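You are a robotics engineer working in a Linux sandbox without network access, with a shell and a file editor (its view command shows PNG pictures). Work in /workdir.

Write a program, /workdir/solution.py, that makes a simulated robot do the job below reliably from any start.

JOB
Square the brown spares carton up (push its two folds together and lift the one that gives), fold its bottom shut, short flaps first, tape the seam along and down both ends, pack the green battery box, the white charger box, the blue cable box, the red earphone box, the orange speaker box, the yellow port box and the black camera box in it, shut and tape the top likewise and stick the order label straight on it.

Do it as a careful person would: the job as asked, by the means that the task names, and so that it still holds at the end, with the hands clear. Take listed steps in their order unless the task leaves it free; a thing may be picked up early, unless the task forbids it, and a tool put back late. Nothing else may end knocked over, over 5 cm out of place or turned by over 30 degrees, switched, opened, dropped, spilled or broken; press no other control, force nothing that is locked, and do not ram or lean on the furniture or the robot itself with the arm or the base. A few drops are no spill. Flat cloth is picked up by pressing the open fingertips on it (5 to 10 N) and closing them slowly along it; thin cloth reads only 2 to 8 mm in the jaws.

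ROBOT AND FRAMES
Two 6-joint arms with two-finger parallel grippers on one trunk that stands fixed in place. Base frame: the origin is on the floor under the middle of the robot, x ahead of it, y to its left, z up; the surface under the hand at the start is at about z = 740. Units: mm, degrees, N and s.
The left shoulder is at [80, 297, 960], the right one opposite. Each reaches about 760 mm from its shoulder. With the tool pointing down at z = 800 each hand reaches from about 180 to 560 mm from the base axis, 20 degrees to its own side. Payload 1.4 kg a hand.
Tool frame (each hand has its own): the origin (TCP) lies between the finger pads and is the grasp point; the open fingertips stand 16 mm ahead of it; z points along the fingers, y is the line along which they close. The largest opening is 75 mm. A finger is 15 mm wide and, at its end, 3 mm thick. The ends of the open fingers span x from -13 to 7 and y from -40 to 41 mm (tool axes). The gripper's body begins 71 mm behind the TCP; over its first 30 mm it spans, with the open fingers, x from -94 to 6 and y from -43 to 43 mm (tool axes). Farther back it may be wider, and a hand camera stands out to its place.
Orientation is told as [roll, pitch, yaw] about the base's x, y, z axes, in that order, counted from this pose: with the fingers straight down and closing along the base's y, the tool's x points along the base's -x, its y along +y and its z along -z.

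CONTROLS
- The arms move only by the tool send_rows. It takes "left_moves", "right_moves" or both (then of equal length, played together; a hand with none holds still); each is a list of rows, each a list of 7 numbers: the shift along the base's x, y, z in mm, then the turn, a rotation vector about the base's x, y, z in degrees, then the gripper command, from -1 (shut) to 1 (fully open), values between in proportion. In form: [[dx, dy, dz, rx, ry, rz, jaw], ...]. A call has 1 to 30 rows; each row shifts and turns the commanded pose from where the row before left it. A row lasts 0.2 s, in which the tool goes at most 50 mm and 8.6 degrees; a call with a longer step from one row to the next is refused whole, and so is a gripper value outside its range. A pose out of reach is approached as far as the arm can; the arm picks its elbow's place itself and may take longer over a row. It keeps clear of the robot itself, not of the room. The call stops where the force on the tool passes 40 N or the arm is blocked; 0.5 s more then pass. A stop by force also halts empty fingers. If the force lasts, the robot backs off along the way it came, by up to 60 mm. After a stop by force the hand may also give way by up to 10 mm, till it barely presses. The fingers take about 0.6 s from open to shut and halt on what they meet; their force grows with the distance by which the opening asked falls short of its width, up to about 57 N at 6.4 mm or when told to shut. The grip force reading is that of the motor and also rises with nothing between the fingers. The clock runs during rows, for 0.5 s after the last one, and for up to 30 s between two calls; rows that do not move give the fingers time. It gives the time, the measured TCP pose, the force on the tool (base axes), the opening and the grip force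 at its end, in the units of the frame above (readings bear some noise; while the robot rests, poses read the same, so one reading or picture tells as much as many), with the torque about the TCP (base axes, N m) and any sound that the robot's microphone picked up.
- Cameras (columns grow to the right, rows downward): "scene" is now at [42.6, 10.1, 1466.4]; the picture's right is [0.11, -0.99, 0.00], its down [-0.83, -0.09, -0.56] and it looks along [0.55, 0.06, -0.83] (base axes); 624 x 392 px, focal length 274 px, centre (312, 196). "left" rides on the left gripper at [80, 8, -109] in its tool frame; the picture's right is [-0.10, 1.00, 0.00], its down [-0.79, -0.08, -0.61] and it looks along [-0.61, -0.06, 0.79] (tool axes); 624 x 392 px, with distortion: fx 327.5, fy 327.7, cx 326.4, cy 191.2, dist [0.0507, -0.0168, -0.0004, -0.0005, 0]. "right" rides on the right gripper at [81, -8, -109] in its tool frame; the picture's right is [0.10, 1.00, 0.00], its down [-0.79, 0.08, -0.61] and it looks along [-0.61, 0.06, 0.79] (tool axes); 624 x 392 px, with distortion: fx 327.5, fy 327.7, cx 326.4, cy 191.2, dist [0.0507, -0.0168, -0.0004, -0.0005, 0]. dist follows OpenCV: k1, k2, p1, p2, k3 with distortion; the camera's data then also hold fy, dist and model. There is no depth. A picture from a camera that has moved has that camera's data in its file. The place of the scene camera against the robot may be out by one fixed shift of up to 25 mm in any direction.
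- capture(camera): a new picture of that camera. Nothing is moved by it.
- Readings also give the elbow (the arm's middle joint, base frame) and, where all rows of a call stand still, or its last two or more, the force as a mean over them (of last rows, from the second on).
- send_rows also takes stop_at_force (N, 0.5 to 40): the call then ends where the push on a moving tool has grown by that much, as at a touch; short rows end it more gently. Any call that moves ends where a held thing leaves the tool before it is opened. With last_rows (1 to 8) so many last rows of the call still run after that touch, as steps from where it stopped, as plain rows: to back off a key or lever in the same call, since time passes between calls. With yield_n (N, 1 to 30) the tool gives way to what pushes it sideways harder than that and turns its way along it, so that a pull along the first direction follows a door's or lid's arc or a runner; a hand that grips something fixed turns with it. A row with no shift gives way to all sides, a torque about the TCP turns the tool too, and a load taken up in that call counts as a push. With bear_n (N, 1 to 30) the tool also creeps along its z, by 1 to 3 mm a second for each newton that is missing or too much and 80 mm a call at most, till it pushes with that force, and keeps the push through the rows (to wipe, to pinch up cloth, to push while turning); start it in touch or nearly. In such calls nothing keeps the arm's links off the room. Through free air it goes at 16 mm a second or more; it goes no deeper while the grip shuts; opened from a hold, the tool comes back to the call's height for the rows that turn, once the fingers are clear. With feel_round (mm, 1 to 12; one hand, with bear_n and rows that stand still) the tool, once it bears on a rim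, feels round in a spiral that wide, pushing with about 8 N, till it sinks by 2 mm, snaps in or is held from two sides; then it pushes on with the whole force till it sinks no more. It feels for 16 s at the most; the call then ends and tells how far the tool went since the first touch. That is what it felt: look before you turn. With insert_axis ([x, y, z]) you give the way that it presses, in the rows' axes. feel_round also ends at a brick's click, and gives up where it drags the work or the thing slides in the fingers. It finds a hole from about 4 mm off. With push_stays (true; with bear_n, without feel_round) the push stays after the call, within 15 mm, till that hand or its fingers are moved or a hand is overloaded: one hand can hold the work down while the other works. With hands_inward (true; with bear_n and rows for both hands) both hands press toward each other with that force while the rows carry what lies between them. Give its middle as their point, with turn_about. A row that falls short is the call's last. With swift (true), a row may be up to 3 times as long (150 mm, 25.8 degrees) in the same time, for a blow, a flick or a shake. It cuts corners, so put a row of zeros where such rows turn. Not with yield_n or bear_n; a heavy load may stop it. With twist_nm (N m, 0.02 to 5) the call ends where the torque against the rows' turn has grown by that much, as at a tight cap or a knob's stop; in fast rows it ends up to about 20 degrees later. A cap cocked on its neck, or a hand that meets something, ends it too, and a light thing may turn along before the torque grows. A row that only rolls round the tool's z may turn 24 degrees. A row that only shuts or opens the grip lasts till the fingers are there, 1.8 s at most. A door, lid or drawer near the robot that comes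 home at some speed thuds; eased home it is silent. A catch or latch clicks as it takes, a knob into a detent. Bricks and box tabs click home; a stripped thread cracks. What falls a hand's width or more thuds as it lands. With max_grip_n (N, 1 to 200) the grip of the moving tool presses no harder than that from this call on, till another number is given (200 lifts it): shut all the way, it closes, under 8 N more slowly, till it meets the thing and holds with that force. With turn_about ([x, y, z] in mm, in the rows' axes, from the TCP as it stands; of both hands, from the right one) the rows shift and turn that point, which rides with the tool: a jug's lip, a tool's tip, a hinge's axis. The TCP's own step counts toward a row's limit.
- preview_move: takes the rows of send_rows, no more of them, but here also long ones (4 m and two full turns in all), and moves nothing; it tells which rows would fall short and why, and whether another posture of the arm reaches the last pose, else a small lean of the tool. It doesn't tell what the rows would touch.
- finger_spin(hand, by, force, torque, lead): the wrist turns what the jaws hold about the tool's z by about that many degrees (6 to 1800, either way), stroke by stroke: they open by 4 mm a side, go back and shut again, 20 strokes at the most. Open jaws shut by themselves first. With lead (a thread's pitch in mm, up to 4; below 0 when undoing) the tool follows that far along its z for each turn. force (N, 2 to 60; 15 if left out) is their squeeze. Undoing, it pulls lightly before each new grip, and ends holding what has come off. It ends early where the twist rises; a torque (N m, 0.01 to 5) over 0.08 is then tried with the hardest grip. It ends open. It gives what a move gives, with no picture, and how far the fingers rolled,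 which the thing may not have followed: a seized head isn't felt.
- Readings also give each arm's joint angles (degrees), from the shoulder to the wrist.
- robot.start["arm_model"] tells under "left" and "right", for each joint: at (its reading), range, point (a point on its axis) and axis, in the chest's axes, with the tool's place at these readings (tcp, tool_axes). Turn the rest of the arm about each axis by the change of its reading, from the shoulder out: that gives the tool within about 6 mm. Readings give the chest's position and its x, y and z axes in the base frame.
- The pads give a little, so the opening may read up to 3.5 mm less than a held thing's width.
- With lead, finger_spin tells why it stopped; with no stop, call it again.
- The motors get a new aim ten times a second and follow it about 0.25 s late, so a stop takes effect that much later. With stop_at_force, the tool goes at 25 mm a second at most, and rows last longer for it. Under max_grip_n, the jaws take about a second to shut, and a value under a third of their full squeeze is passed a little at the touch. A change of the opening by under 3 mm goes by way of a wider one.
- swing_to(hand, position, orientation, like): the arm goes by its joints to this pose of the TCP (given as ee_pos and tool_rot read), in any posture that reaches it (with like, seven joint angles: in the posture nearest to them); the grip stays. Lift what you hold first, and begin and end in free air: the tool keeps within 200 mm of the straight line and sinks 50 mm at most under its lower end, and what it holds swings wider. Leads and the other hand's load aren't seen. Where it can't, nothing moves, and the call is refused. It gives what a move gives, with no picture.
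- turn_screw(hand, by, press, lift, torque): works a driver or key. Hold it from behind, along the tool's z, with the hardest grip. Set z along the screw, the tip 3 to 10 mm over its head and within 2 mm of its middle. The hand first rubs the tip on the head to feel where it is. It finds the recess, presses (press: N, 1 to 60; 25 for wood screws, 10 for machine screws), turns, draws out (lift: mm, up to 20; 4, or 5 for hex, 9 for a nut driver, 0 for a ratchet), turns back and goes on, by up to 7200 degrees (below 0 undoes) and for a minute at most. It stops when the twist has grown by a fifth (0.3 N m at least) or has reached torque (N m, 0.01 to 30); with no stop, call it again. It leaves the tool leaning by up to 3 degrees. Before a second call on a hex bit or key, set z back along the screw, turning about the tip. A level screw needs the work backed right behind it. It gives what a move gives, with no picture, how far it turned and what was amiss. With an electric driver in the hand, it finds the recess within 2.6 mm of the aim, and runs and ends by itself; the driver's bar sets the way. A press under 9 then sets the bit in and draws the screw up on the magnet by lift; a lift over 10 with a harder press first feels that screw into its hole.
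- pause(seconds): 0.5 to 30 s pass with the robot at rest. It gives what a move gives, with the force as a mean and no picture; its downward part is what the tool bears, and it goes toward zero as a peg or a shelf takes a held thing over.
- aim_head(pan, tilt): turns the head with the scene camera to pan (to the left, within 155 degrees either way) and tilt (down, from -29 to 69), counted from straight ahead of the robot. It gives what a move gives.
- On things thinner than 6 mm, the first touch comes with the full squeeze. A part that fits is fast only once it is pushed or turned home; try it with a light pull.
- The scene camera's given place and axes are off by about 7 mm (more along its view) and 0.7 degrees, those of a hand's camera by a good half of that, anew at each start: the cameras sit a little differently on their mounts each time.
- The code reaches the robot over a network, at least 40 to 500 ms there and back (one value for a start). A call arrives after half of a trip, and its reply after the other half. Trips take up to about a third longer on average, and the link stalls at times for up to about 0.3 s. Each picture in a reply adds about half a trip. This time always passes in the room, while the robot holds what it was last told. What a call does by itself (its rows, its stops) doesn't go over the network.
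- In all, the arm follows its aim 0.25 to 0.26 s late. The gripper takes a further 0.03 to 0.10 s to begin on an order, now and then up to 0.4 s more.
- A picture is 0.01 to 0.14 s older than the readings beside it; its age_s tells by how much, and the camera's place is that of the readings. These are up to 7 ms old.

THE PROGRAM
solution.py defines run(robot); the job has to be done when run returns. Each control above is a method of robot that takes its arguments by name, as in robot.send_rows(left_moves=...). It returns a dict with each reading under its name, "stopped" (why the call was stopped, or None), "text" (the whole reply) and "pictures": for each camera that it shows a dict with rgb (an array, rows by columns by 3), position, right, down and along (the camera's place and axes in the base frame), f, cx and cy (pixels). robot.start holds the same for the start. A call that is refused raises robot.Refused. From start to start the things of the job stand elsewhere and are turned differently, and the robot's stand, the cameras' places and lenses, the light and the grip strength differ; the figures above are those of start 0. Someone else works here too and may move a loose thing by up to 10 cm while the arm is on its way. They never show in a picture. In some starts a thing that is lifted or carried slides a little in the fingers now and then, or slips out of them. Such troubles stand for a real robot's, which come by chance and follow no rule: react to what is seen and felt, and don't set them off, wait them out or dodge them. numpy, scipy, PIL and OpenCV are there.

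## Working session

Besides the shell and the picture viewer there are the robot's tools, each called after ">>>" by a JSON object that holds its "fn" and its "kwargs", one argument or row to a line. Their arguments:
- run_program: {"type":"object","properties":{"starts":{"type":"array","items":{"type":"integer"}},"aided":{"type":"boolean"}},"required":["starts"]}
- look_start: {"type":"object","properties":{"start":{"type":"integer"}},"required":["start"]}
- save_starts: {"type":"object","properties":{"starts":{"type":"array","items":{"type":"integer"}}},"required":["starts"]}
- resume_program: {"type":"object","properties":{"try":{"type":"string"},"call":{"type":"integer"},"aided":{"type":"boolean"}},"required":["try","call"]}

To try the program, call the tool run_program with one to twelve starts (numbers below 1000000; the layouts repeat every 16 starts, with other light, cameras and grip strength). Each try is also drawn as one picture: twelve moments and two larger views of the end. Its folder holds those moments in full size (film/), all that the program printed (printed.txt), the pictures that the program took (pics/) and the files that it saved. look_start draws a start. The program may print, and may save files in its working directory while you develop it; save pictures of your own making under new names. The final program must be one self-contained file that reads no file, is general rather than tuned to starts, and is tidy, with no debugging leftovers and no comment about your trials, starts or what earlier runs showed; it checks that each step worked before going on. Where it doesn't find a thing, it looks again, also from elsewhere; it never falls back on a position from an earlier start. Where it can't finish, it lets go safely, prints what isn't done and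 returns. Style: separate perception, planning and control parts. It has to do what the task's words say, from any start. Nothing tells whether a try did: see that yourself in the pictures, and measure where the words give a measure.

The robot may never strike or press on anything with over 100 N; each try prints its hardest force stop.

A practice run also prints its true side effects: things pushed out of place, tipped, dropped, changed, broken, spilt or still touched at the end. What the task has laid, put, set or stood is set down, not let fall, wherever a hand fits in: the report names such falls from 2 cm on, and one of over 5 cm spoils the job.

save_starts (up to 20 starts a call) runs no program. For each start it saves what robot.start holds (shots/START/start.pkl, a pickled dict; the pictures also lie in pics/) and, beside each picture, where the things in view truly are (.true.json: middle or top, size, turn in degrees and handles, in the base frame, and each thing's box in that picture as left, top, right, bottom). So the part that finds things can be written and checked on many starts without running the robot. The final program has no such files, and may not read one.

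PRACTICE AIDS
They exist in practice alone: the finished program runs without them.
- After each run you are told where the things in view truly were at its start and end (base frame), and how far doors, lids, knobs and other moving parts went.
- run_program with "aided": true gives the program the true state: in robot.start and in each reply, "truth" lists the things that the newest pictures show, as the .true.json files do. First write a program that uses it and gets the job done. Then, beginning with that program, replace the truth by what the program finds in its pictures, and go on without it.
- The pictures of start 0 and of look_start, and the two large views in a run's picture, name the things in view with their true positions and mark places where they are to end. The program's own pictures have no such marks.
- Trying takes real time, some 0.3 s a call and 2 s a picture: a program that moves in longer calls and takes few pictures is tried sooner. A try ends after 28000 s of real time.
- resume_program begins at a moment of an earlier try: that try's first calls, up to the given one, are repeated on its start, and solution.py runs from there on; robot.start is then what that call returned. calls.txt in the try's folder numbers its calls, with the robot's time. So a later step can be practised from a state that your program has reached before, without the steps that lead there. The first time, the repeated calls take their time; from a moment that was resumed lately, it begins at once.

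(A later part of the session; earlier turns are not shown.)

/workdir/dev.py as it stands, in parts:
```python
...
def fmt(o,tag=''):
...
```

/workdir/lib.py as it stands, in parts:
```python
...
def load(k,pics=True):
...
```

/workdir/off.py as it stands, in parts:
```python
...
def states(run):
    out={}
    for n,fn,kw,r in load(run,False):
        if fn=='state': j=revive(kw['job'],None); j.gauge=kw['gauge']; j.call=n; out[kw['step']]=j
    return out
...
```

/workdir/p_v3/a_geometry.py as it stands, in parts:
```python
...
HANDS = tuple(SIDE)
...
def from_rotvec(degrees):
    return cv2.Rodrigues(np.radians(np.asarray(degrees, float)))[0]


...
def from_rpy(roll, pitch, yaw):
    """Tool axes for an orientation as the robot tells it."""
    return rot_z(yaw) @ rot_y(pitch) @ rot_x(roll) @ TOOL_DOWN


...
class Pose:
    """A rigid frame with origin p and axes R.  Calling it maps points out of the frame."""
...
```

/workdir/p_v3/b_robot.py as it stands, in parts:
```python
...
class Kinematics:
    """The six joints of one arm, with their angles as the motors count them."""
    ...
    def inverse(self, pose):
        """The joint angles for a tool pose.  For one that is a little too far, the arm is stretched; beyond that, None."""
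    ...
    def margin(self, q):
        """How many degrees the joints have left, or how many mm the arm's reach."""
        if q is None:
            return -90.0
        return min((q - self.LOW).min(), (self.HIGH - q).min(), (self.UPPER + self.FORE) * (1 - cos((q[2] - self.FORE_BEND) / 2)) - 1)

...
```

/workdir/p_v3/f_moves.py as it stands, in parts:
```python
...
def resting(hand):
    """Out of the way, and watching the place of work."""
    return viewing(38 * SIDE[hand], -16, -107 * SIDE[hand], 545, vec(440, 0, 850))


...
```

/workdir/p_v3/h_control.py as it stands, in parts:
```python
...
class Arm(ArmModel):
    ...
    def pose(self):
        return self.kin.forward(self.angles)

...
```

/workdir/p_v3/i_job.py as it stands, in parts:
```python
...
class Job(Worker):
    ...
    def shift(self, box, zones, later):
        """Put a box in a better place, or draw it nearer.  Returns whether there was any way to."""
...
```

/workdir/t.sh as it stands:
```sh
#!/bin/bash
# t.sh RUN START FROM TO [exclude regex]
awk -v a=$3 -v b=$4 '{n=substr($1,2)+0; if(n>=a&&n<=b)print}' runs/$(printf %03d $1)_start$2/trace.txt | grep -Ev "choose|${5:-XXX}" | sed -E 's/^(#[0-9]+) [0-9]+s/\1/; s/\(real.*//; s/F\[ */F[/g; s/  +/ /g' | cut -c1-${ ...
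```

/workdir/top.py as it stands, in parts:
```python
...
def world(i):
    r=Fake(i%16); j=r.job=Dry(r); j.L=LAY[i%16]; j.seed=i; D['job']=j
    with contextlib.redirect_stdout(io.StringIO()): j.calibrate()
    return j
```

```bash
cd /workdir && grep -n "parking\|work \| gun \|failed\|taping\|label\|== \|!! [^h]" runs/072_start73/trace.txt | sed -E 's/^[0-9]+://; s/\(real.*//' | cut -c1-150 | head -120
```

```text
#0 0s == 0 calibrate the arms and cameras 
#29 66s == 1 find the things 
#32 71s gun 1 0.60 0.84 0.53 [499,-444,769]/2(?)
#33 71s label 0.78 0.85 [760,-430,815]/-46(?)
#34 71s work [437,-20,740] -29 11
#34 71s parking [450,-374,769]/80 17
#34 71s == 2 clear the place of work 
#79 151s == 3 square the carton up 
#105 224s == 4 stand the carton bottom up 
#116 248s == 5 fold the short flaps of the bottom 
#125 276s == 6 turn the bottom's seam to the gun 
#135 295s == 7 shut and tape the bottom 
#138 300s gun 2 0.66 0.75 0.85 [500,-447,769]/6(?)
#153 328s gun 1 0.66 0.94 0.71 [448,-358,769]/79(?)
#156 332s gun 2 0.72 0.77 0.83 [449,-357,769]/80(?)
#171 358s gun 1 0.66 0.94 0.72 [447,-361,769]/80(?)
#174 362s gun 2 0.71 0.79 0.83 [448,-359,769]/81(?)
#189 388s gun 1 0.66 0.93 0.72 [447,-360,769]/80(?)
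#189 388s failed the gun does not come to lie in its place
#198 397s gun 1 0.65 0.96 0.67 [447,-360,769]/80(?)
#201 402s gun 2 0.71 0.76 0.84 [448,-359,769]/81(?)
#216 428s gun 1 0.66 0.95 0.76 [448,-361,769]/80(?)
#219 432s gun 2 0.72 0.79 0.85 [449,-360,769]/81(?)
#234 459s gun 1 0.67 0.94 0.77 [449,-361,769]/80(?)
#237 463s gun 2 0.72 0.82 0.85 [450,-359,769]/81(?)
#252 489s gun 1 0.66 0.94 0.71 [447,-360,769]/80(?)
#252 489s failed the gun does not come to lie in its place
#261 498s gun 1 0.66 0.97 0.68 [448,-360,769]/80(?)
#264 503s gun 2 0.70 0.77 0.83 [448,-359,769]/80(?)
#279 529s gun 1 0.66 0.95 0.72 [448,-360,769]/80(?)
#282 533s gun 2 0.71 0.73 0.83 [449,-359,769]/81(?)
#297 559s gun 1 0.66 0.96 0.70 [448,-361,769]/80(?)
#300 563s gun 2 0.71 0.74 0.84 [449,-360,769]/81(?)
#315 589s gun 1 0.67 0.96 0.75 [447,-361,769]/80(?)
#315 589s failed the gun does not come to lie in its place
#324 599s gun 1 0.65 0.96 0.71 [447,-361,769]/80(?)
#327 603s gun 2 0.71 0.75 0.84 [448,-360,769]/81(?)
#342 630s gun 1 0.67 0.95 0.72 [447,-360,769]/80(?)
#345 634s gun 2 0.72 0.74 0.84 [447,-359,769]/81(?)
#360 660s gun 1 0.68 0.95 0.83 [449,-361,769]/80(?)
#360 660s taping 0.04 0.34 19 (38 -20)
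#375 684s gun 2 0.73 0.78 0.89 [450,-359,769]/81(?)
#420 782s == 8 stand the carton upright 
#453 855s == 9 draw the carton near 
#463 872s == 10 pack the green box 
#478 909s == 11 pack the blue box 
#492 939s == 12 pack the yellow box 
#523 999s == 13 pack the red box 
#537 1031s == 14 pack the white box 
#551 1067s !! the left forearm leant on something, up to 4 N
#552 1069s !! the left forearm leant on something, up to 4 N
#553 1071s == 15 pack the black box 
#567 1101s == 16 pack the orange box 
#597 1159s == 17 fold the short flaps of the top 
#606 1186s == 18 turn the top's seam to the gun 
#616 1206s == 19 shut and tape the top 
#616 1206s taping 11 0.34 20 (38 -20)
#631 1230s gun 2 0.76 0.79 0.89 [452,-349,769]/77(?)
#631 1230s failed the gun has moved
#641 1249s gun 1 0.68 0.95 0.82 [453,-350,769]/77(?)
#649 1257s gun 2 0.75 0.78 0.87 [453,-349,769]/78(?)
#662 1280s gun 1 0.65 0.95 0.78 [444,-373,769]/81(?)
#662 1280s taping 11 0.34 20 (38 -20)
#672 1300s gun 2 0.75 0.78 0.90 [444,-372,769]/82(?)
#715 1393s == 20 stick the label on 
#717 1398s label 0.76 0.86 [766,-432,815]/-45(?)
#717 1398s label [25,-42,0] (30) (35 -25) 10
#720 1406s round label R(miss[-1,2,18] F[ 4.3 -1.6 -1.7] w25.8)
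#724 1414s label held R(miss[-3,-3,7] F[2.7 0.5 1. ] w0.2)
#742 1453s label -0.40 0.00 [392,-104,844]/-59(?)
#742 1453s label -0.40 0.00 [392,-104,844]/-50(?)
#742 1453s label -0.40 0.00 [392,-104,844]/-53(?)
#742 1453s failed the label does not lie straight on the carton
#745 1459s !! right hand out of reach, approached as far as the arm can: row 6 (row 6: joint 4 at its end (1 is at the shoulder); short by 9.0 mm and 
#755 1468s gun 1 0.62 0.95 0.70 [445,-373,769]/80(?)
#757 1474s label 0.75 0.79 [766,-432,815]/-45(?)
#757 1474s label [25,-42,0] (30) (35 -25) 13
#760 1483s round label R(miss[2,2,8] F[ 0.2 -0.3 -0.5] w26.4)
#764 1491s label held R(miss[-1,-3,-2] F[0.1 0.4 0.1] w0.3)
#782 1530s label 0.89 1.00 [428,-66,844]/-30(?)
#782 1530s == 21 put the tape gun back 
#785 1534s gun 2 0.70 0.76 0.87 [446,-372,769]/80(?)
#798 1559s gun 1 0.62 1.04 0.76 [500,-446,769]/3(?)
```

View /workdir/runs/072_start73/film.png

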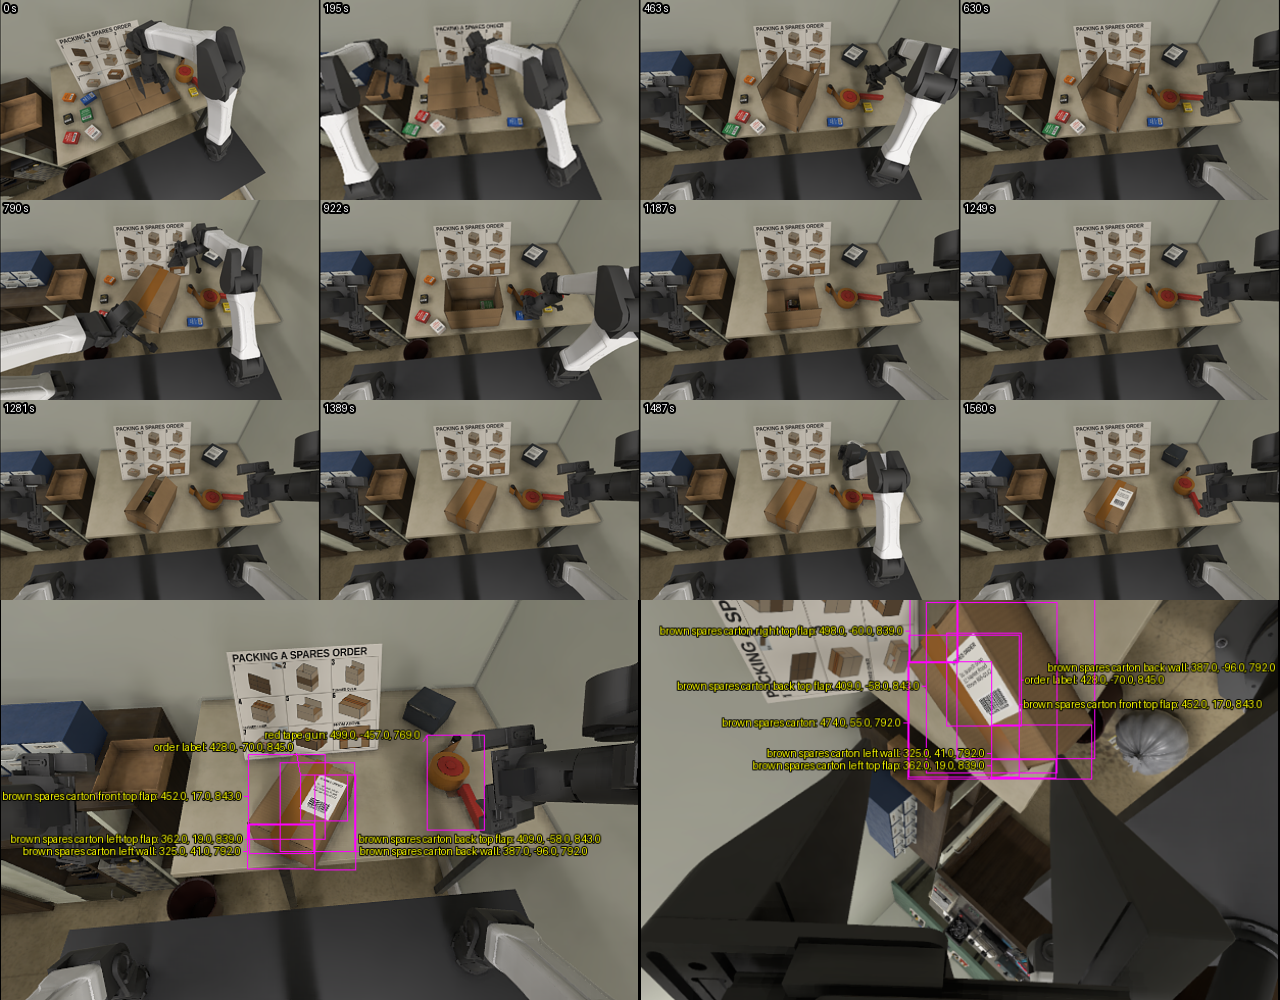

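```bash
cd /workdir && ./t.sh 72 73 135 190 | head -30; ./t.sh 72 73 715 726; cat near.py; OMP_NUM_THREADS=1 timeout 200 python3 near.py 072_73 right 165 166 719 720 759 760
```

```text
#135 carton 3 0.80 0.62 [438,-20,876] h-29 Z[0,0,-1] a87 f[90,90,-1,1]
#135 == 7 shut and tape the bottom 
#138 gun 2 0.66 0.75 0.85 [500,-447,769]/6(?)
#139 over R(miss[0,1,1] F[0.2 -0.2 -0.9] w47.8)
#141 took R(miss[1,0,1] F[0.2 -0.1 -0.7] w21.8) (22)
#145 lowered R(miss[2,1,14] F[0.7 0.3 -4.3] w21.8)
#147 lowered R(miss[5,4,4] F[-0.8 -0.6 -0.5] w21.8)
#148 put (0 12 0) R(miss[1,5,3] F[-0.2 -0.8 -0.6] w21.8)
#153 gun 1 0.66 0.94 0.71 [448,-358,769]/79(?)
#156 gun 2 0.72 0.77 0.83 [449,-357,769]/80(?)
#157 over R(miss[2,0,1] F[-0.1 -0. -0.4] w47.8)
#159 took R(miss[1,1,2] F[-0.3 -0.1 -0.3] w21.8) (22)
#163 lowered R(miss[3,-1,14] F[0.7 0.6 -4.7] w21.8)
#165 lowered R(miss[4,0,3] F[-0.3 -0. -0.5] w21.8)
#166 put (0 12 0) R(miss[0,1,2] F[0.2 -0.2 -0.4] w21.8)
#171 gun 1 0.66 0.94 0.72 [447,-361,769]/80(?)
#174 gun 2 0.71 0.79 0.83 [448,-359,769]/81(?)
#175 over R(miss[3,0,2] F[-0.3 0.1 -0.7] w47.8)
#177 took R(miss[0,1,2] F[0.1 -0. -1.1] w21.9) (22)
#181 lowered R(miss[2,1,14] F[0.6 0.2 -4.3] w21.9)
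#183 lowered R(miss[4,1,5] F[-0.2 -0.2 -0.9] w21.9)
#184 put (0 12 0) R(miss[0,2,2] F[-0.2 -0.3 -0.1] w21.9)
#189 gun 1 0.66 0.93 0.72 [447,-360,769]/80(?)
#189 failed the gun does not come to lie in its place
#715 taped (1.00 1.00 1.00)
#715 == 20 stick the label on 
#717 label 0.76 0.86 [766,-432,815]/-45(?)
#717 label [25,-42,0] (30) (35 -25) 10
#720 round label R(miss[-1,2,18] F[4.3 -1.6 -1.7] w25.8)
#723 check 0.90 0.90 [436,-16,792] h-29 Z[0,0,1] a89 f[90,90,90,90]
#724 label held R(miss[-3,-3,7] F[2.7 0.5 1. ] w0.2)
# near.py RUN hand calls : estimated fingertip place and the nearest modelled things
import sys
from off import *
run,hand=sys.argv[1:3]; calls=[int(c) for c in sys.argv[3].split(',')]; S=states(run)
for n,fn,kw,r in load(run,False):
    if n in calls and fn=='send_rows':
        j=[j for j in S.values() if j.call<n][-1]; B={}
        for h in HANDS: q=np.delete(r[h+'_joint angles'],2); B[h]=j.arms[h].kin.balls(q,r[h+'_gripper_width']); B[h+'q']=q
        O=j.world.obstacles('table'); out=[]
        for o in O:
            d=[Solids([o]).clearance(b[None]) for b in B[hand]]; out.append((min(d),getattr(o,'name',fmt(o.pose.p)),int(np.argmin(d))))
        d=cdist(B['left'][:,:3],B['right'][:,:3])-B['left'][:,3:]-B['right'][:,3]; i,k=np.unravel_index(d.argmin(),d.shape)
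        print(n,'q',fmt(B[hand+'q']),'tip',fmt(j.arms[hand].kin.forward(B[hand+'q'])(TIP)),'gauge',fmt(j.gauge),['%d %s b%d'%o for o in sorted(out)[:3]],'arms %d L%d R%d'%(d.min(),i,k))
165 q [-22,46,87,52,61,-107] tip [465,-401,766] gauge [0,0,0] ['-7 [531,-438,768] b10', '20 yellow b29', '26 [409,-467,769] b4'] arms 564 L78 R90
```

```bash
cd /workdir && cat v.py; sed -n 150,172p runs/072_start73/calls.txt | cut -c1-120; OMP_NUM_THREADS=1 timeout 200 python3 v.py 072_73 2 1 155 156 171 174
```

```text
# usage: v.py run cols scale items...   item: callno | callno:crop(x0,y0,x1,y1) | all | scene | hands ; scene pictures are cropped by default
import sys; from lib import *
C=caps(load(sys.argv[1])); cols=int(sys.argv[2]); sc=float(sys.argv[3]); ims=[]; scrop=(130,40,530,300)
for it in sys.argv[4:]:
    if it.startswith('c='): scrop=tuple(map(int,it[2:].split(','))); continue
    k,*cr=it.split(':')
    if '-' in k: a,b=map(int,k.split('-')); sel=[c for c in C if a<=c[0]<=b]
    else: sel=[c for c in C if c[0]>0 and (k=='all' or c[1]==k or (k=='hands' and c[1]!='scene')) or str(c[0])==k]
    for n,c,cam,r in sel:
        im=cam.rgb; box=tuple(map(int,cr[0].split(','))) if cr else scrop if c=='scene' else None
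        if box: im=im[box[1]:box[3],box[0]:box[2]]
        f=sc*min(624/im.shape[1],392/im.shape[0]); im=cv2.resize(im,None,fx=f,fy=f,interpolation=cv2.INTER_CUBIC if f>1 else cv2.INTER_AREA)
        im=(255*(im/255.)**0.75).astype(np.uint8)
        cv2.putText(im,f'{n} {c}',(3,14),0,0.5,(255,255,0),1); ims.append(im)
save('o',tile(ims,cols)); print([(c[0],c[1][0]) for c in C] if not ims else len(ims))
150 323.3 s send_rows
151 324.6 s send_rows
152 328.2 s send_rows
153 328.4 s capture
154 332.2 s send_rows
155 332.3 s capture
156 332.5 s capture
157 334.7 s send_rows
158 337.2 s send_rows
159 338.8 s send_rows
160 340.8 s send_rows
161 342.1 s send_rows
162 343.3 s send_rows
163 345.1 s send_rows
164 346.2 s send_rows
165 348.6 s send_rows
166 349.8 s send_rows
167 351.8 s send_rows
168 353.4 s send_rows
169 354.7 s send_rows
170 358.3 s send_rows
171 358.4 s capture
172 362.3 s send_rows
4
```

View /workdir/pics/o.png

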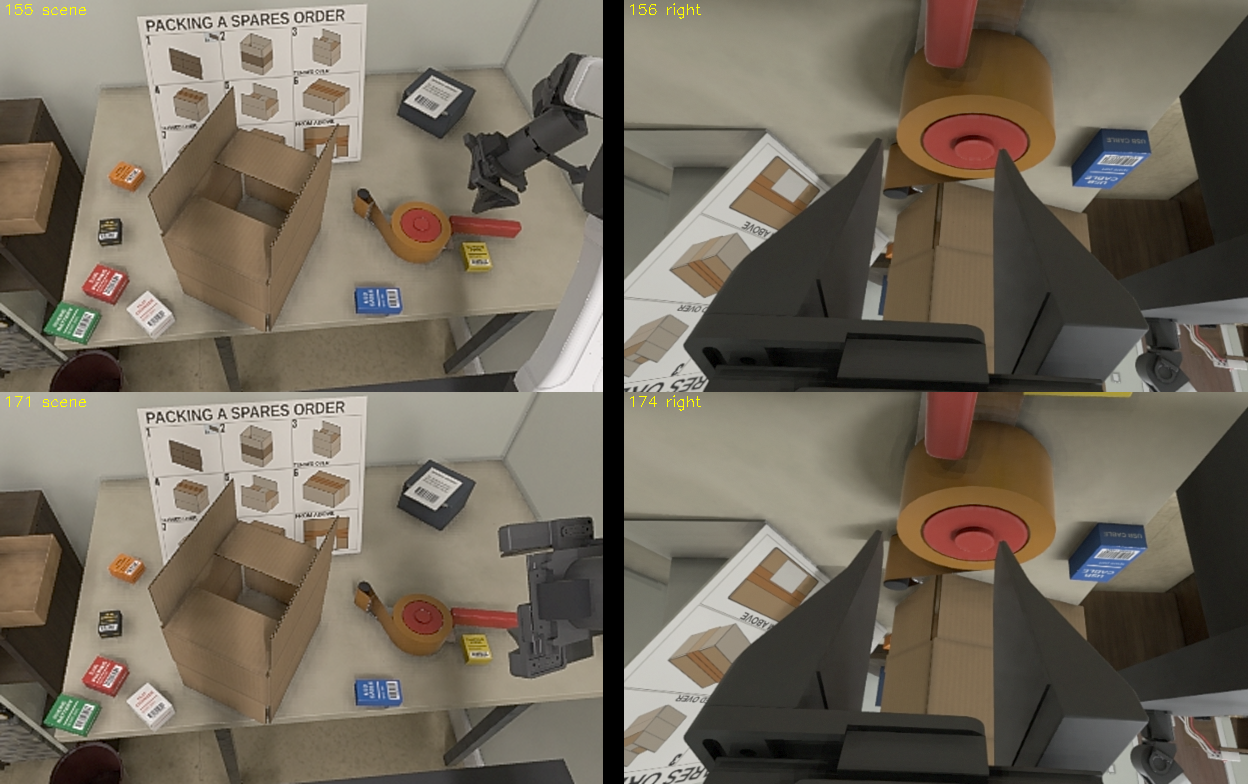

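```bash
cd /workdir && OMP_NUM_THREADS=1 timeout 200 python3 near.py 072_73 right 163,165,720,760; OMP_NUM_THREADS=1 timeout 200 python3 near.py 072_73 left 550,551,552; cat > w36.py <<'EOF'
from off import *
S=states('072_73'); j=S[7]; print(fmt(j.world.table),j.world.table.yaw, [ (a.errors.offset.round(1),a.errors.shift.round()) for a in j.arms.values()])
for n,fn,kw,r in load('072_73',False):
    if fn=='send_rows' and (160<=n<=166 or n in (719,720,759,760)): print(n,len(kw['right_moves']),r['right_ee_pos'],r['right_joint angles'],r['right_wrist_force'],r['right_moment'])
EOF
OMP_NUM_THREADS=1 timeout 300 python3 w36.py
```

```text
163 q [-24,46,85,56,61,-110] tip [464,-417,776] gauge [0,0,0] ['-5 [531,-438,768] b9', '17 [409,-467,769] b2', '24 yellow b28'] arms 570 L78 R90
165 q [-22,46,87,52,61,-107] tip [465,-401,766] gauge [0,0,0] ['-7 [531,-438,768] b10', '20 yellow b29', '26 [409,-467,769] b4'] arms 564 L78 R90
720 q [-3,65,86,-50,102,-83] tip [727,-411,832] gauge [0,0,0] ['2 [780,-450,777] b28', '50 [516,-267,769] b96', '51 [451,-341,768] b96'] arms 517 L78 R90
760 q [-3,67,85,-50,102,-83] tip [729,-411,822] gauge [0,0,0] ['0 [780,-450,777] b28', '42 [516,-267,769] b96', '43 [451,-341,768] b96'] arms 520 L78 R90
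550 q [50,58,64,55,88,-39] tip [380,-34,768] gauge [0,0,0] ['10 [404,-143,882] b99', '10 [318,-21,885] b77', '11 [318,-21,792] b15'] arms 192 L96 R8
551 q [50,58,64,55,88,-39] tip [380,-36,767] gauge [0,0,0] ['6 [318,-21,885] b77', '7 [318,-21,792] b15', '9 [404,-143,882] b99'] arms 191 L96 R8
552 q [50,57,61,62,88,-39] tip [372,-25,785] gauge [0,0,0] ['1 [318,-21,885] b15', '4 [318,-21,792] b14', '16 [404,-143,882] b78'] arms 184 L96 R8
[622,-176,740]/0 -0.012968610131768138 [(array([-0.5,  0.1,  0. ,  1.2,  0.9, -2.3]), array([0., 0., 1.])), (array([-0.4, -0.2,  0.5,  0.5, -1.1,  2.8]), array([5., 4., 1.]))]
160 7 [461.9, -412.7, 850.7] [-21.6, 39.7, 0.0, 80.8, 66.4, 61.3, -108.2] [-0.7, 1.0, -7.2] [-0.33, -0.07, -0.06]
161 3 [461.0, -431.6, 859.9] [-24.0, 39.8, 0.0, 78.4, 68.6, 61.4, -109.7] [-7.4, 6.4, -4.7] [-0.29, -0.07, -0.1]
162 3 [460.9, -431.7, 806.1] [-24.1, 44.4, 0.0, 83.3, 59.5, 61.4, -109.7] [0.0, 0.3, -1.7] [-0.24, 0.04, -0.02]
163 6 [463.5, -432.8, 786.5] [-24.1, 46.4, 0.0, 84.6, 55.6, 61.4, -109.7] [1.7, -1.0, 4.4] [-0.26, 0.31, 0.03]
164 2 [463.6, -432.7, 786.0] [-24.1, 46.4, 0.0, 84.6, 55.5, 61.3, -109.7] [-0.1, -0.8, 6.5] [-0.19, 0.43, 0.05]
165 9 [464.2, -417.0, 776.1] [-22.1, 46.4, 0.0, 87.2, 52.2, 61.2, -107.4] [0.0, -0.8, -1.1] [-0.34, -0.01, 0.05]
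166 2 [461.4, -415.9, 767.2] [-22.1, 47.6, 0.0, 87.5, 51.6, 61.2, -107.4] [1.5, -1.6, 1.3] [-0.31, 0.18, 0.12]
719 6 [656.9, -400.7, 839.8] [-1.6, 57.2, 0.0, 102.9, -57.6, 104.6, -83.0] [-5.6, 0.0, 3.3] [0.02, 0.08, 0.04]
720 10 [707.8, -411.9, 840.4] [-3.0, 64.8, 0.0, 86.2, -50.3, 102.2, -83.2] [-7.5, 1.6, 3.6] [0.09, -0.08, -0.04]
759 6 [660.5, -401.3, 830.8] [-1.7, 59.0, 0.0, 101.3, -57.7, 104.2, -82.8] [-5.7, -0.7, 4.5] [0.0, 0.11, 0.04]
760 10 [710.3, -412.8, 829.8] [-3.1, 66.6, 0.0, 84.6, -50.1, 101.9, -83.0] [-8.4, 1.1, 3.5] [0.06, -0.12, -0.04]
```

```bash
cd /workdir && cat > w36.py <<'EOF'
from off import *
import sys
for st in range(72,84):
    out={h:[] for h in HANDS}; cmd={}
    for n,fn,kw,r in load('072_%d'%st,False):
        if fn=='capture' and n>30:
            for h in HANDS:
                p=np.array(r[h+'_ee_pos']); d=p-resting(h).pose.p
                if np.linalg.norm(d)<45 and (not out[h] or np.linalg.norm(d-out[h][-1][1])>5): out[h].append((n,d))
    print(st,*['%s: '%h[0]+' '.join('%d%s'%(n,fmt(d)) for n,d in out[h][:12]) for h in HANDS])
EOF
OMP_NUM_THREADS=1 timeout 300 python3 w36.py; grep -h " put (" runs/0[67]*/trace.txt | grep -v "(0 0 0)" | cut -c1-100; grep -l " put (0 12\| put (0 -12\| put (-10" runs/0[67]*/trace.txt
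```

```text
#148 319s put (0 12 0) R(miss[1,5,3] F[-0.2 -0.8 -0.6] w21.8)
#166 349s put (0 12 0) R(miss[0,1,2] F[ 0.2 -0.2 -0.4] w21.8)
#184 379s put (0 12 0) R(miss[0,2,2] F[-0.2 -0.3 -0.1] w21.9)
#211 420s put (0 12 0) R(miss[1,1,2] F[-0.  -0.2 -0.2] w21.7)
#229 450s put (0 12 0) R(miss[2,1,3] F[-0.2 -0.2 -0.5] w21.8)
#247 480s put (0 12 0) R(miss[0,2,2] F[-0.  -0.3 -0.2] w21.9)
#274 521s put (0 12 0) R(miss[0,1,2] F[-0.1 -0.2 -0.1] w21.7)
#292 550s put (0 12 0) R(miss[0,1,2] F[-0.2 -0.1  0.1] w21.9)
#310 581s put (0 12 0) R(miss[0,1,2] F[-0.  -0.  -0.5] w21.8)
#337 621s put (0 12 0) R(miss[0,1,3] F[ 0.1 -0.1 -0.4] w21.9)
#355 651s put (0 12 0) R(miss[1,0,4] F[ 0.   0.2 -1. ] w21.9)
#410 765s put (0 12 0) R(miss[4,2,8] F[-0.3 -0.2 -1.7] w21.8)
#520 992s put (0 12 0) R(miss[0,-1,8] F[ 1.   1.4 -2.2] w41.5)
#176 363s put (-10 0 0) R(miss[11,13,10] F[-0.9 -1.3 -7.6] w21.8)
runs/072_start73/trace.txt
runs/072_start78/trace.txtTraceback (most recent call last):
  File "/workdir/w36.py", line 8, in <module>
    p=np.array(r[h+'_ee_pos']); d=p-resting(h).pose.p
               ~^^^^^^^^^^^^^
KeyError: 'left_ee_pos'
```

```bash
cd /workdir && cat > w36.py <<'EOF'
from off import *
import sys
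for st in range(72,84):
    out={h:[] for h in HANDS}; cmd={}
    for n,fn,kw,r in load('072_%d'%st,False):
        if fn=='send_rows': last=r
        if fn=='capture' and n>30:
            for h in HANDS:
                p=np.array(last[h+'_ee_pos']); d=p-resting(h).pose.p
                if np.linalg.norm(d)<45 and (not out[h] or np.linalg.norm(d-out[h][-1][1])>6): out[h].append((n,d))
    print(st,*['%s: '%h[0]+' '.join('%d%s'%(n,fmt(d)) for n,d in out[h][:9]) for h in HANDS])
EOF
OMP_NUM_THREADS=1 timeout 500 python3 w36.py; ./t.sh 72 78 50 56;  ./t.sh 72 78 120 185 'stroke|edge|long|heard: rip'
```

```text
72 l: 31[-6,2,5] 86[-4,1,11] 117[-8,2,5] 220[-4,3,12] 439[-5,4,5] r: 31[-2,2,3]
73 l: 31[0,-8,5] 258[2,-2,5] r: 31[-2,-4,9] 79[-4,-4,3] 103[-1,-3,8] 315[-3,-7,13] 638[-3,-3,17] 752[-2,-5,7]
74 l: 31[13,2,3] 71[9,2,9] 202[7,6,5] 235[9,5,13] 428[13,1,9] r: 31[5,-1,8] 224[4,-7,14] 265[3,-4,8] 438[4,-2,15]
75 l: 31[17,3,8] 56[11,2,12] 177[5,5,4] 190[12,5,14] 283[9,4,9] r: 31[3,-2,14] 87[-1,-5,11] 96[5,-3,17] 199[7,-7,23] 210[5,-7,16] 403[2,-4,10] 504[5,1,12]
76 l: 31[-3,-1,9] r: 31[0,-4,-1] 433[3,-3,4] 515[0,-3,-1]
77 l: 31[18,1,10] 79[9,4,12] 99[12,0,16] 181[10,6,12] r: 31[8,-4,13] 205[5,-10,16] 305[4,-5,12] 404[8,-3,18]
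78 l: 31[-3,-2,4] 138[-1,4,6] 469[-4,6,1] r: 31[-6,1,2] 385[-10,1,-3] 405[-7,1,4]
79 l: 31[8,-8,-4] 56[5,-9,6] 175[5,-3,1] 255[5,-8,5] r: 31[-3,-4,12] 175[-10,1,7] 189[-3,-2,13] 211[-10,-4,8] 284[-2,-2,13] 449[-8,1,9] 478[-2,-2,17]
80 l: 31[10,-2,4] 49[5,-3,9] 109[-2,-5,7] 199[1,2,6] 244[3,-3,10] 508[4,1,4] r: 31[4,-3,5] 199[5,2,9] 223[5,-4,6] 275[4,-6,0] 305[6,-1,7]
81 l: 31[6,1,-13] 56[2,1,-6] 87[9,4,-2] 96[2,1,-6] 480[2,6,-14] r: 31[-5,1,15] 203[-10,-4,9] 214[-4,-6,14] 305[-5,-1,9] 414[-3,-2,25] 480[-5,-1,12]
82 l: 31[4,-8,-2] 70[2,-6,5] 100[-3,-9,2] 171[3,-4,4] r: 31[-1,-7,2] 257[-4,-11,-2] 300[-2,-7,4]
83 l: 31[-11,1,-3] 210[-6,5,4] 221[-10,3,-1] r: 31[-8,5,-3] 94[-9,-2,-4] 221[-2,-2,2] 232[-9,0,-3] 277[-11,-2,-9] 358[-7,2,-2]
#51 lowered R(miss[-6,3,7] F[0.3 -0.1 -1.7] w50.9)
#53 lowered R(miss[-3,0,7] F[0.7 -0.1 -3.3] w51.0)
#54 put (0 0 0) R(miss[-4,0,15] F[0.7 -0.1 -6.3] w51.0)
#55 !! stopped in row 3 (right hand): the force on the tool passed its limit at 40 N (the readings are from after the stop); the commanded pose is now the measured one
#55 failed stopped in row 3 (right hand): the force on the tool passed its limit at 40 N (the readings are from after the stop); the commanded pose is now the measured one
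#120 squeezed 4 L(miss[-4,21,-12] F[0.7 -9.3 -0.8] w0.0) R(miss[-3,-8,8] F[2.2 7.7 -8.2] w48.2)
#121 squeezed 4 L(miss[-1,6,-5] F[-0.1 -3.3 1.6] w0.0) R(miss[10,21,18] F[-0. 0.3 -4.8] w47.5)
#123 overbent R(miss[-1,10,2] F[0.1 -1.4 -4.4] w47.8)
#129 carton 3 0.83 0.72 [388,-25,828] h-85 Z[1,0,0] a90 f[0,0,0,0]
#129 == 4 stand the carton bottom up 
#131 check 0.80 0.80 [388,-25,828] h-85 Z[1,0,0] a90 f[0,0,0,0]
#132 pinched L(miss[1,-1,2] F[0.6 -7. 0.7] w0.0) R(miss[-4,1,-3] F[-0.6 6.6 0.1] w0.0)
#133 carried L(miss[-1,-1,1] F[0.4 -6.5 0.9] w0.0) R(miss[-3,2,0] F[-0.5 6. 1.1] w0.0)
#134 carried L(miss[-2,-1,2] F[0.7 -6.5 0.9] w0.0) R(miss[-3,2,2] F[-0.3 6.2 0.7] w0.0)
#135 carried L(miss[-2,-2,6] F[0.7 -6.8 -0.2] w0.0) R(miss[-3,1,5] F[-0.1 7. -0.2] w0.0)
#140 carton 3 0.83 0.79 [413,-21,876] h-88 Z[0,0,-1] a87 f[0,0,0,3]
#140 == 5 fold the short flaps of the bottom 
#142 check 0.81 0.81 [413,-21,876] h-88 Z[0,0,-1] a87 f[0,0,0,3]
#143 overbent L(miss[-3,2,0] F[0.4 2.3 -2.3] w0.1) R(miss[-1,0,-1] F[-0. -2.6 -1.3] w0.0)
#149 carton 3 0.85 0.67 [416,-21,876] h-88 Z[0,0,-1] a87 f[90,90,1,-1]
#149 == 6 turn the bottom's seam to the gun 
#153 flap L(miss[2,2,2] F[-0.6 0. -0.1] w2.6)
#159 carton 3 0.77 0.63 [415,-16,876] h-26 Z[0,0,-1] a88 f[90,90,1,1]
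#159 == 7 shut and tape the bottom 
#162 gun 2 0.71 0.83 0.91 [405,-354,769]/6(?)
#163 over R(miss[-4,-3,-1] F[0.3 0.7 -0.5] w47.7)
#165 took R(miss[-1,-2,-1] F[0.2 0.4 -0.3] w21.8) (22)
#169 lowered R(miss[16,18,16] F[-0.6 -0.6 -13.3] w21.8)
#171 lowered R(miss[14,16,13] F[-1.2 -1.6 -8.8] w21.8)
#173 lowered R(miss[11,10,14] F[0.2 0.4 -11.9] w21.8)
#175 lowered R(miss[9,12,11] F[-0.7 -1.2 -7. ] w21.8)
#176 put (-10 0 0) R(miss[11,13,10] F[-0.9 -1.3 -7.6] w21.8)
#181 gun 1 0.76 0.87 0.83 [340,-344,769]/68(?)
#181 taping 26 0.34 20 (38 -20)
#183 check 0.75 0.75 [415,-16,876] h-26 Z[0,0,-1] a88 f[90,90,1,1]
```

```bash
cd /workdir && for s in 72 73 74 77 79 81 82 83; do echo -n "$s: "; grep -E "over R|round label|label held" runs/072_start$s/trace.txt | sed -E 's/^(#[0-9]+).*miss(\[[^]]*\]).*/\1\2/' | tr '\n' ' '; echo; done; cat > w36.py <<'EOF'
from off import *
for st in (73,79,81):
  cmd={}; k={h:Kinematics(h) for h in HANDS}; out=[]
  for n,fn,kw,r in load('072_%d'%st,False):
    if fn=='start':
        for h in HANDS: cmd[h]=Pose(r[h+'_ee_pos'],from_rpy(*r[h+'_tool_rot']))
    if fn=='swing_to': break
    if fn=='send_rows':
        h='right'; m=99
        for row in kw.get(h+'_moves',[]):
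            cmd[h]=Pose(cmd[h].p+row[:3],from_rotvec(row[3:6])@cmd[h].R); q=k[h].inverse(cmd[h]); mm=k[h].margin(q)
            if mm<m: m,qq=mm,q
        if m<3.5: out.append('%d m%.1f %s'%(n,m,fmt(qq)))
  print(st,out[:14])
EOF
OMP_NUM_THREADS=1 timeout 500 python3 w36.py
```

```text
72: #37[-3,-1,-1] #142[-3,0,-2] #170[-2,2,0] #286[1,3,2] #406[0,4,0] #458[0,4,-1] #503[3,5,6] #507[-1,0,-4] #529[-1,2,-2] 
73: #139[0,1,1] #157[2,0,1] #175[3,0,2] #202[2,0,3] #220[2,0,3] #238[3,0,4] #265[2,0,4] #283[2,0,6] #301[2,0,6] #328[0,0,7] #346[1,-1,8] #376[-2,-3,8] #481[-5,2,8] #495[-3,1,7] #510[-4,1,6] #650[-2,-3,9] #673[-1,-2,10] #720[-1,2,18] #724[-3,-3,7] #760[2,2,8] #764[-1,-3,-2] #786[0,-4,1] 
74: #37[1,0,-1] #137[0,-3,-2] #165[-1,1,-1] #324[1,0,2] #456[-2,3,3] #502[4,1,10] #506[0,-4,1] #528[-1,-1,2] 
77: #37[0,-2,1] #115[0,-4,3] #143[0,-7,4] #250[0,-3,8] #264[-3,-2,0] #366[-2,-5,3] #413[1,-1,9] #417[-2,-3,3] #439[-1,-6,5] 
79: #109[0,-3,1] #137[1,-3,3] #256[-1,1,1] #271[2,3,2] #391[1,-1,3] #414[1,-1,3] #458[3,3,10] #462[0,1,2] #484[3,-1,3] 
81: #112[-1,-3,-1] #140[1,-2,1] #272[-3,-2,-4] #442[2,-4,1] #489[0,-6,5] #493[-2,-6,-2] #515[1,-3,1] 
82: #37[1,-1,-1] #106[-1,-1,1] #134[0,1,2] #287[-3,1,-2] #412[0,-1,5] #457[1,-3,10] #461[-3,0,-2] #483[0,2,2] 
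83: #130[-3,-2,-1] #158[0,-2,2] #345[-2,-1,-2] #438[0,-1,-3] #484[1,-3,-1] #530[4,0,6] #534[1,-5,-2] #556[3,-1,1] 
73 ['192 m0.9 [-6,-29,88,87,66,-102]', '255 m0.5 [-6,-29,88,88,67,-102]', '318 m0.5 [-6,-28,87,88,67,-102]', '745 m0.5 [-6,-28,86,88,65,-104]', '746 m-0.3 [-6,-28,86,88,65,-104]', '747 m-0.5 [-7,-34,77,88,65,-105]']
79 ['141 m1.5 [-19,39,25,66,45,81]', '142 m1.3 [9,26,25,32,49,-67]', '375 m1.3 [-28,50,50,87,73,60]', '377 m2.3 [-27,48,53,86,71,55]', '440 m2.2 [-20,57,49,86,49,66]']
81 []
```

```bash
cd /workdir && ./t.sh 72 78 28 56 | cut -c1-200; OMP_NUM_THREADS=1 timeout 200 python3 near.py 072_78 right 43,44,53,54,55,169,170,175,176;  cat > w36.py <<'EOF'
from off import *
for n,fn,kw,r in load('072_78',False):
    if fn=='send_rows' and (42<=n<=44 or 53<=n<=55 or 168<=n<=170): print(n,len(kw['right_moves']),r['right_ee_pos'],r['right_tool_rot'],r['right_joint angles'],r['right_wrist_force'],r['right_moment'])
EOF
OMP_NUM_THREADS=1 timeout 300 python3 w36.py
```

```text
#29 calibration (6 6) 0.93 gauge[0,0,0] table[527,-84,740] [-0.4 0.2 -0.4 0.6 0.9 2.7][2,-4,0] [-0.6 -0.1 0.2 -0.5 0.7 -0. ][2,5,1]
#29 == 1 find the things 
#32 gun 1 0.84 0.93 0.90 [405,-354,769]/6(?)
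#33 label 0.87 1.00 [665,-356,815]/-31(?)
#34 boxes (0.89 gre382,239(?))
#34 boxes (0.72 blu591,32(?))
#34 boxes (0.90 red275,230(?))
#34 boxes (0.68 ora591,135(?))
#34 boxes (0.90 yel313,-321(?))
#34 boxes (0.81 whi529,244(?))
#34 boxes (0.77 bla526,339(?))
#34 work [420,-20,740] -27 11
#34 parking [340,-354,769]/68 13
#34 == 2 clear the place of work 
#34 shifting yel313,-321(?)
#36 box (0.84 yel310,-318(?))
#37 over R(miss[-1,-1,-2] F[-0.4 0.5 1.9] w75.1)
#39 took R(miss[-1,0,0] F[-0. -0.2 -1.2] w51.4) (52 52 42 20)
#43 lowered R(miss[-1,-4,10] F[0.3 0.6 -3.6] w51.3)
#45 lowered R(miss[1,-5,8] F[0.5 0.4 -3.8] w50.9)
#47 lowered R(miss[-4,0,6] F[0.1 0.2 -1.7] w50.9)
#49 lowered R(miss[1,-2,7] F[0.4 -0. -3.8] w50.9)
#51 lowered R(miss[-6,3,7] F[0.3 -0.1 -1.7] w50.9)
#53 lowered R(miss[-3,0,7] F[0.7 -0.1 -3.3] w51.0)
#54 put (0 0 0) R(miss[-4,0,15] F[0.7 -0.1 -6.3] w51.0)
#55 !! stopped in row 3 (right hand): the force on the tool passed its limit at 40 N (the readings are from after the stop); the commanded pose is now the measured one
#55 failed stopped in row 3 (right hand): the force on the tool passed its limit at 40 N (the readings are from after the stop); the commanded pose is now the measured one
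43 q [-29,48,84,48,90,0] tip [408,-494,760] gauge [0,0,0] ['6 [526,-783,1140] b66', '48 [437,-346,768] b33', '56 [527,-388,769] b42'] arms 587 L78 R90
44 q [-29,48,84,47,90,0] tip [409,-494,758] gauge [0,0,0] ['6 [526,-783,1140] b66', '48 [437,-346,768] b34', '55 [527,-388,769] b42'] arms 587 L78 R90
53 q [-29,49,83,49,90,0] tip [407,-490,757] gauge [0,0,0] ['8 [526,-783,1140] b66', '45 [437,-346,768] b33', '54 [527,-388,769] b42'] arms 588 L78 R90
54 q [-29,49,84,48,90,0] tip [407,-491,757] gauge [0,0,0] ['8 [526,-783,1140] b66', '45 [437,-346,768] b34', '54 [527,-388,769] b42'] arms 588 L78 R90
55 q [-29,50,85,45,90,0] tip [407,-491,742] gauge [0,0,0] ['8 [526,-783,1140] b66', '34 [437,-346,768] b35', '41 [527,-388,769] b43'] arms 591 L78 R90
169 q [-31,25,124,35,52,-102] tip [356,-381,777] gauge [0,0,0] ['-9 [316,-382,769] b28', '14 [437,-346,768] b9', '44 [526,-783,1140] b62'] arms 550 L78 R90
170 q [-31,26,125,34,52,-102] tip [357,-382,771] gauge [0,0,0] ['-8 [316,-382,769] b28', '13 [437,-346,768] b10', '43 [526,-783,1140] b62'] arms 552 L78 R90
175 q [-31,24,127,35,55,-101] tip [341,-385,772] gauge [0,0,0] ['-7 [316,-382,769] b28', '28 [437,-346,768] b10', '43 [526,-783,1140] b62'] arms 548 L78 R90
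176 q [-31,26,127,33,54,-101] tip [342,-384,763] gauge [0,0,0] ['-7 [316,-382,769] b16', '26 [437,-346,768] b11', '43 [526,-783,1140] b62'] arms 552 L78 R90
42 3 [404.0, -489.3, 786.2] [-0.3, 0.4, -29.1] [-28.8, 47.0, 0.0, 83.6, 49.8, 90.3, 0.4] [0.2, 0.2, 1.9] [0.06, 0.05, 0.05]
43 5 [405.7, -490.4, 775.0] [-0.3, -0.2, -29.1] [-28.8, 48.1, 0.0, 84.2, 47.5, 90.3, 0.4] [1.9, -0.5, 6.3] [0.1, 0.05, 0.06]
44 2 [406.9, -490.4, 772.9] [-0.1, -0.4, -29.1] [-28.8, 48.4, 0.0, 84.3, 47.0, 90.1, 0.3] [0.3, -0.3, 10.2] [0.14, 0.08, -0.01]
53 7 [404.9, -487.5, 772.9] [0.2, 1.0, -28.4] [-28.6, 49.1, 0.0, 83.3, 48.7, 89.9, -0.1] [4.9, -0.9, 10.8] [-0.17, 0.17, -0.08]
54 2 [404.6, -487.5, 772.3] [0.1, 0.9, -28.4] [-28.6, 48.9, 0.0, 83.7, 48.2, 89.9, -0.2] [2.8, 0.2, 15.0] [-0.2, 0.22, -0.07]
55 6 [404.6, -487.9, 756.8] [0.3, 0.5, -28.3] [-28.7, 50.4, 0.0, 84.7, 45.4, 89.7, -0.3] [1.1, 0.3, 1.4] [-0.15, 0.04, -0.01]
168 3 [342.9, -395.7, 815.1] [-1.3, -35.8, 69.2] [-30.6, 19.9, 0.0, 122.9, 42.6, 54.5, -101.0] [-0.5, -1.5, 2.2] [0.42, -0.26, 0.1]
169 6 [350.4, -392.1, 787.6] [-2.9, -38.6, 70.1] [-30.8, 25.0, 0.0, 124.5, 35.4, 51.5, -101.5] [0.0, -1.0, 3.7] [0.66, -0.47, 0.02]
170 2 [350.7, -392.3, 780.8] [-3.0, -38.6, 70.1] [-30.8, 26.1, 0.0, 124.8, 33.9, 51.5, -101.6] [0.6, -0.5, 4.3] [0.65, -0.42, 0.08]
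```

```bash
cd /workdir && for s in 72 74 76 83; do echo "--- $s"; grep -B9 -m1 "failed" runs/072_start$s/trace.txt | grep -v choose | sed -E 's/^(#[0-9]+) [0-9]+s/\1/; s/\(real.*//; s/F\[ */F[/g; s/  +/ /g' | cut -c1-170; grep -A12 -m1 "failed" runs/072_start$s/trace.txt | grep -E "box|carton|gun|took" | sed -E 's/^(#[0-9]+) [0-9]+s/\1/' | cut -c1-130; done
```

```text
--- 72
#416 edge 124 0.00 20 R(miss[-3,1,-8] F[-0.9 -0.7 2.2] w21.7)
#417 edge 119 0.00 26 R(miss[-3,1,-8] F[-1. -0.9 2.2] w21.7)
#418 edge 117 2 28 R(miss[-2,2,-6] F[-0.7 -0.7 -0.4] w21.7)
#419 edge 115 4 26 R(miss[1,1,-5] F[-1.3 -0.9 -2.1] w21.7)
#420 edge 113 6 26 R(miss[4,1,-3] F[-1.3 -0.9 -4.3] w21.7)
#420 stroke over r[116,3,8] F[-0.7 -1.4 -4.3] l[-45,18,5] F[1.8 0.2 -13.9]
#421 !! heard: rip
#421 stroke on r[76,-2,6] F[-0.6 -0.8 -4.6] l[-45,18,5] F[1.8 0.2 -13.9]
#424 !! heard: rip, snap, rip
#424 failed the tape has torn
#441 carton 3 0.89 0.71 [418,25,792] h-28 Z[0,0,1] a89 f[90,90,90,90]
#442 gun 1 0.77 0.96 0.89 [339,-282,769]/69(?)
#445 carton 3 0.89 0.72 [418,25,792] h-28 Z[0,0,1] a89 f[90,90,90,90]
--- 74
#263 took L(miss[-4,-1,-1] F[1.2 -0.1 -1.6] w53.0) (54 72 54 18)
#265 check 0.86 0.86 [373,-16,792] h-89 Z[0,0,1] a87 f[2,0,4,3]
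#268 lowered L(miss[2,0,4] F[0.2 -0.9 -1.9] w53.0)
#269 put (0 0 0) L(miss[-1,1,2] F[0.5 -0.8 -1.3] w53.0)
#272 stowed [73,30,-88] gre404,-88(?)
#272 == 11 pack the blue box 
#272 shifting blu624,123(?)
#274 box (0.85 blu630,126(?))
#275 over L(miss[4,1,5] F[0.7 -0.6 0. ] w67.4)
#278 failed the left hand has missed its grasp
#287 carton 3 0.77 0.67 [368,-17,792] h-88 Z[0,0,1] a87 f[2,1,6,3]
#288 gun 1 0.75 0.97 0.85 [328,-299,769]/69(?)
#292 boxes (0.66 blu625,124(?))
#294 box (0.82 blu631,130(?))
#297 took L(miss[8,-4,7] F[ 0.2  0.2 -0.8] w39.0) (45 76 40 24)
#307 box (0.82 blu393,176(?))
--- 76
#257 took L(miss[2,0,2] F[0.2 -0.1 -0.5] w53.4) (54 72 54 18)
#259 check 0.86 0.86 [384,-19,792] h-90 Z[0,0,1] a87 f[2,0,2,2]
#262 lowered L(miss[4,0,3] F[-0. -0.7 -1.6] w53.4)
#263 put (0 0 0) L(miss[0,0,3] F[0.2 -0.6 -1.5] w53.4)
#266 stowed [73,30,-88] gre408,-91(?)
#266 == 11 pack the blue box 
#266 shifting blu586,332(?)
#268 box (0.92 blu589,332(?))
#269 over L(miss[-8,8,-10] F[1. -1.3 1.5] w67.3)
#272 failed the left hand has missed its grasp
#280 carton 3 0.78 0.78 [379,-20,792] h-90 Z[0,0,1] a88 f[1,1,3,2]
#281 gun 1 0.68 0.95 0.55 [356,-368,769]/82(?)
#285 boxes (0.87 blu540,323(?))
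#287 box (0.93 blu539,325(?))
#290 took L(miss[-2,0,-4] F[-0.1 -0.2  0.8] w38.6) (40 76 40 24)
#300 box (0.95 blu461,323(?))
--- 83
#345 over R(miss[-2,-1,-2] F[0.2 0.2 0.5] w64.0)
#347 took R(miss[-2,2,-2] F[-0.7 -0.2 1.6] w41.2) (42 52 42 20)
#349 check 0.73 0.73 [376,-19,792] h-90 Z[0,0,1] a87 f[3,-1,1,1]
#352 lowered R(miss[1,1,4] F[0.4 0.7 -1.8] w41.2)
#353 put (0 0 0) R(miss[0,0,1] F[0.3 0.5 -1. ] w41.2)
#356 stowed [-73,30,-88] yel406,53(?)
#356 == 13 pack the red box 
#358 box (0.85 red501,236(?))
#359 over L(miss[-1,1,5] F[-0.4 0.1 -1.1] w74.6)
#362 failed the left hand has missed its grasp
#370 carton 3 0.68 0.72 [369,-18,792] h-89 Z[0,0,1] a86 f[3,-1,3,1]
#371 gun 1 0.65 0.93 0.71 [437,-377,769]/80(?)
#375 boxes (0.88 red465,219(?))
#377 box (0.92 red463,222(?))
#380 took L(miss[0,3,-1] F[-0.3 -0.5  0.6] w50.6) (52 58 52 28)
```

```bash
cd /workdir && ./t.sh 72 72 404 416 | cut -c1-130;  ./t.sh 72 72 424 500 'edge|long' | cut -c1-130; OMP_NUM_THREADS=1 timeout 200 python3 v.py 072_72 3 0.7 c=220,120,420,260 443-447 494-498
```

```text
#405 gun 2 0.66 0.81 0.89 [335,-293,769]/69(?)
#406 over R(miss[0,4,0] F[-1.5 -2.1 3.4] w48.2)
#408 took R(miss[1,3,0] F[-0.8 -1.4 1.8] w21.8) (22)
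#412 stroke near r[142,-2,-51] F[0. -0.7 2. ] l[-45,19,5] F[1.1 0.1 -13. ]
#413 stroke stuck r[142,0,-50] F[-6.2 -2.2 3.5] l[-46,19,5] F[4.6 0.1 -13.6]
#415 !! heard: rip
#415 stroke up r[130,0,8] F[-0.4 -1. 1.9] l[-45,18,6] F[1.4 0.2 -13.5]
#416 edge 124 0.00 20 R(miss[-3,1,-8] F[-0.9 -0.7 2.2] w21.7)
#424 !! heard: rip, snap, rip
#424 failed the tape has torn
#429 !! heard: snap
#432 lowered R(miss[2,7,4] F[-1.2 -1.7 -0.1] w21.7)
#433 put (0 0 0) R(miss[4,10,7] F[-0.8 -1. -3.4] w21.7)
#441 carton 3 0.89 0.71 [418,25,792] h-28 Z[0,0,1] a89 f[90,90,90,90]
#442 gun 1 0.77 0.96 0.89 [339,-282,769]/69(?)
#445 carton 3 0.89 0.72 [418,25,792] h-28 Z[0,0,1] a89 f[90,90,90,90]
#447 taped (0.82 0.00 1.00)
#447 taping 11 0.34 20 (38 -20)
#449 check 0.82 0.82 [418,25,792] h-28 Z[0,0,1] a89 f[90,90,90,90]
#454 held L(miss[4,-5,5] F[0.3 -0.1 -12.3] w38.1)
#457 gun 2 0.65 0.80 0.88 [338,-283,769]/69(?)
#458 over R(miss[0,4,-1] F[-1.2 -2.2 3.4] w48.1)
#460 took R(miss[1,1,2] F[-0.3 -0.4 0.1] w21.9) (22)
#464 stroke near r[142,-2,-53] F[-0. -1. 2.2] l[-45,19,5] F[1. 0. -13.]
#465 !! heard: rip
#465 stroke stuck r[145,1,-50] F[-6.4 -2.4 3.4] l[-46,20,5] F[4.2 0. -13.3]
#466 !! heard: rip
#467 !! heard: rip
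#467 stroke up r[131,1,8] F[-0.5 -1.4 2.1] l[-45,19,5] F[0.9 0. -12.9]
#472 stroke over r[118,2,8] F[-1. -1.7 -4.1] l[-45,19,5] F[1.1 0. -13.1]
#473 !! heard: rip
#473 stroke on r[78,-2,7] F[-0.8 -0.8 -4.6] l[-45,19,5] F[1.3 0.1 -13.5]
#476 !! heard: rip, rip, rip
#477 stroke out r[-146,2,-16] F[-0.6 -0.6 0.7] l[8,60,9] F[0.6 -0.1 -14.3]
#478 !! heard: rip
#478 stroke down r[-131,2,-38] F[3.7 -1.3 -0.7] l[9,60,9] F[-2.6 -0. -14.2]
#479 !! heard: rip
#480 !! heard: snap
#487 lowered R(miss[0,3,-1] F[-1.5 -2.1 4.1] w21.9)
#488 put (0 0 0) R(miss[-1,1,1] F[-0.1 -0.3 0.6] w21.9)
#496 carton 3 0.89 0.73 [420,24,792] h-28 Z[0,0,1] a88 f[90,90,90,90]
#498 taped (1.00 1.00 1.00)
#498 == 20 stick the label on 
#500 label 0.79 0.79 [650,-322,815]/-43(?)
#500 label [25,-42,0] (30) (35 -25) 12
8
```

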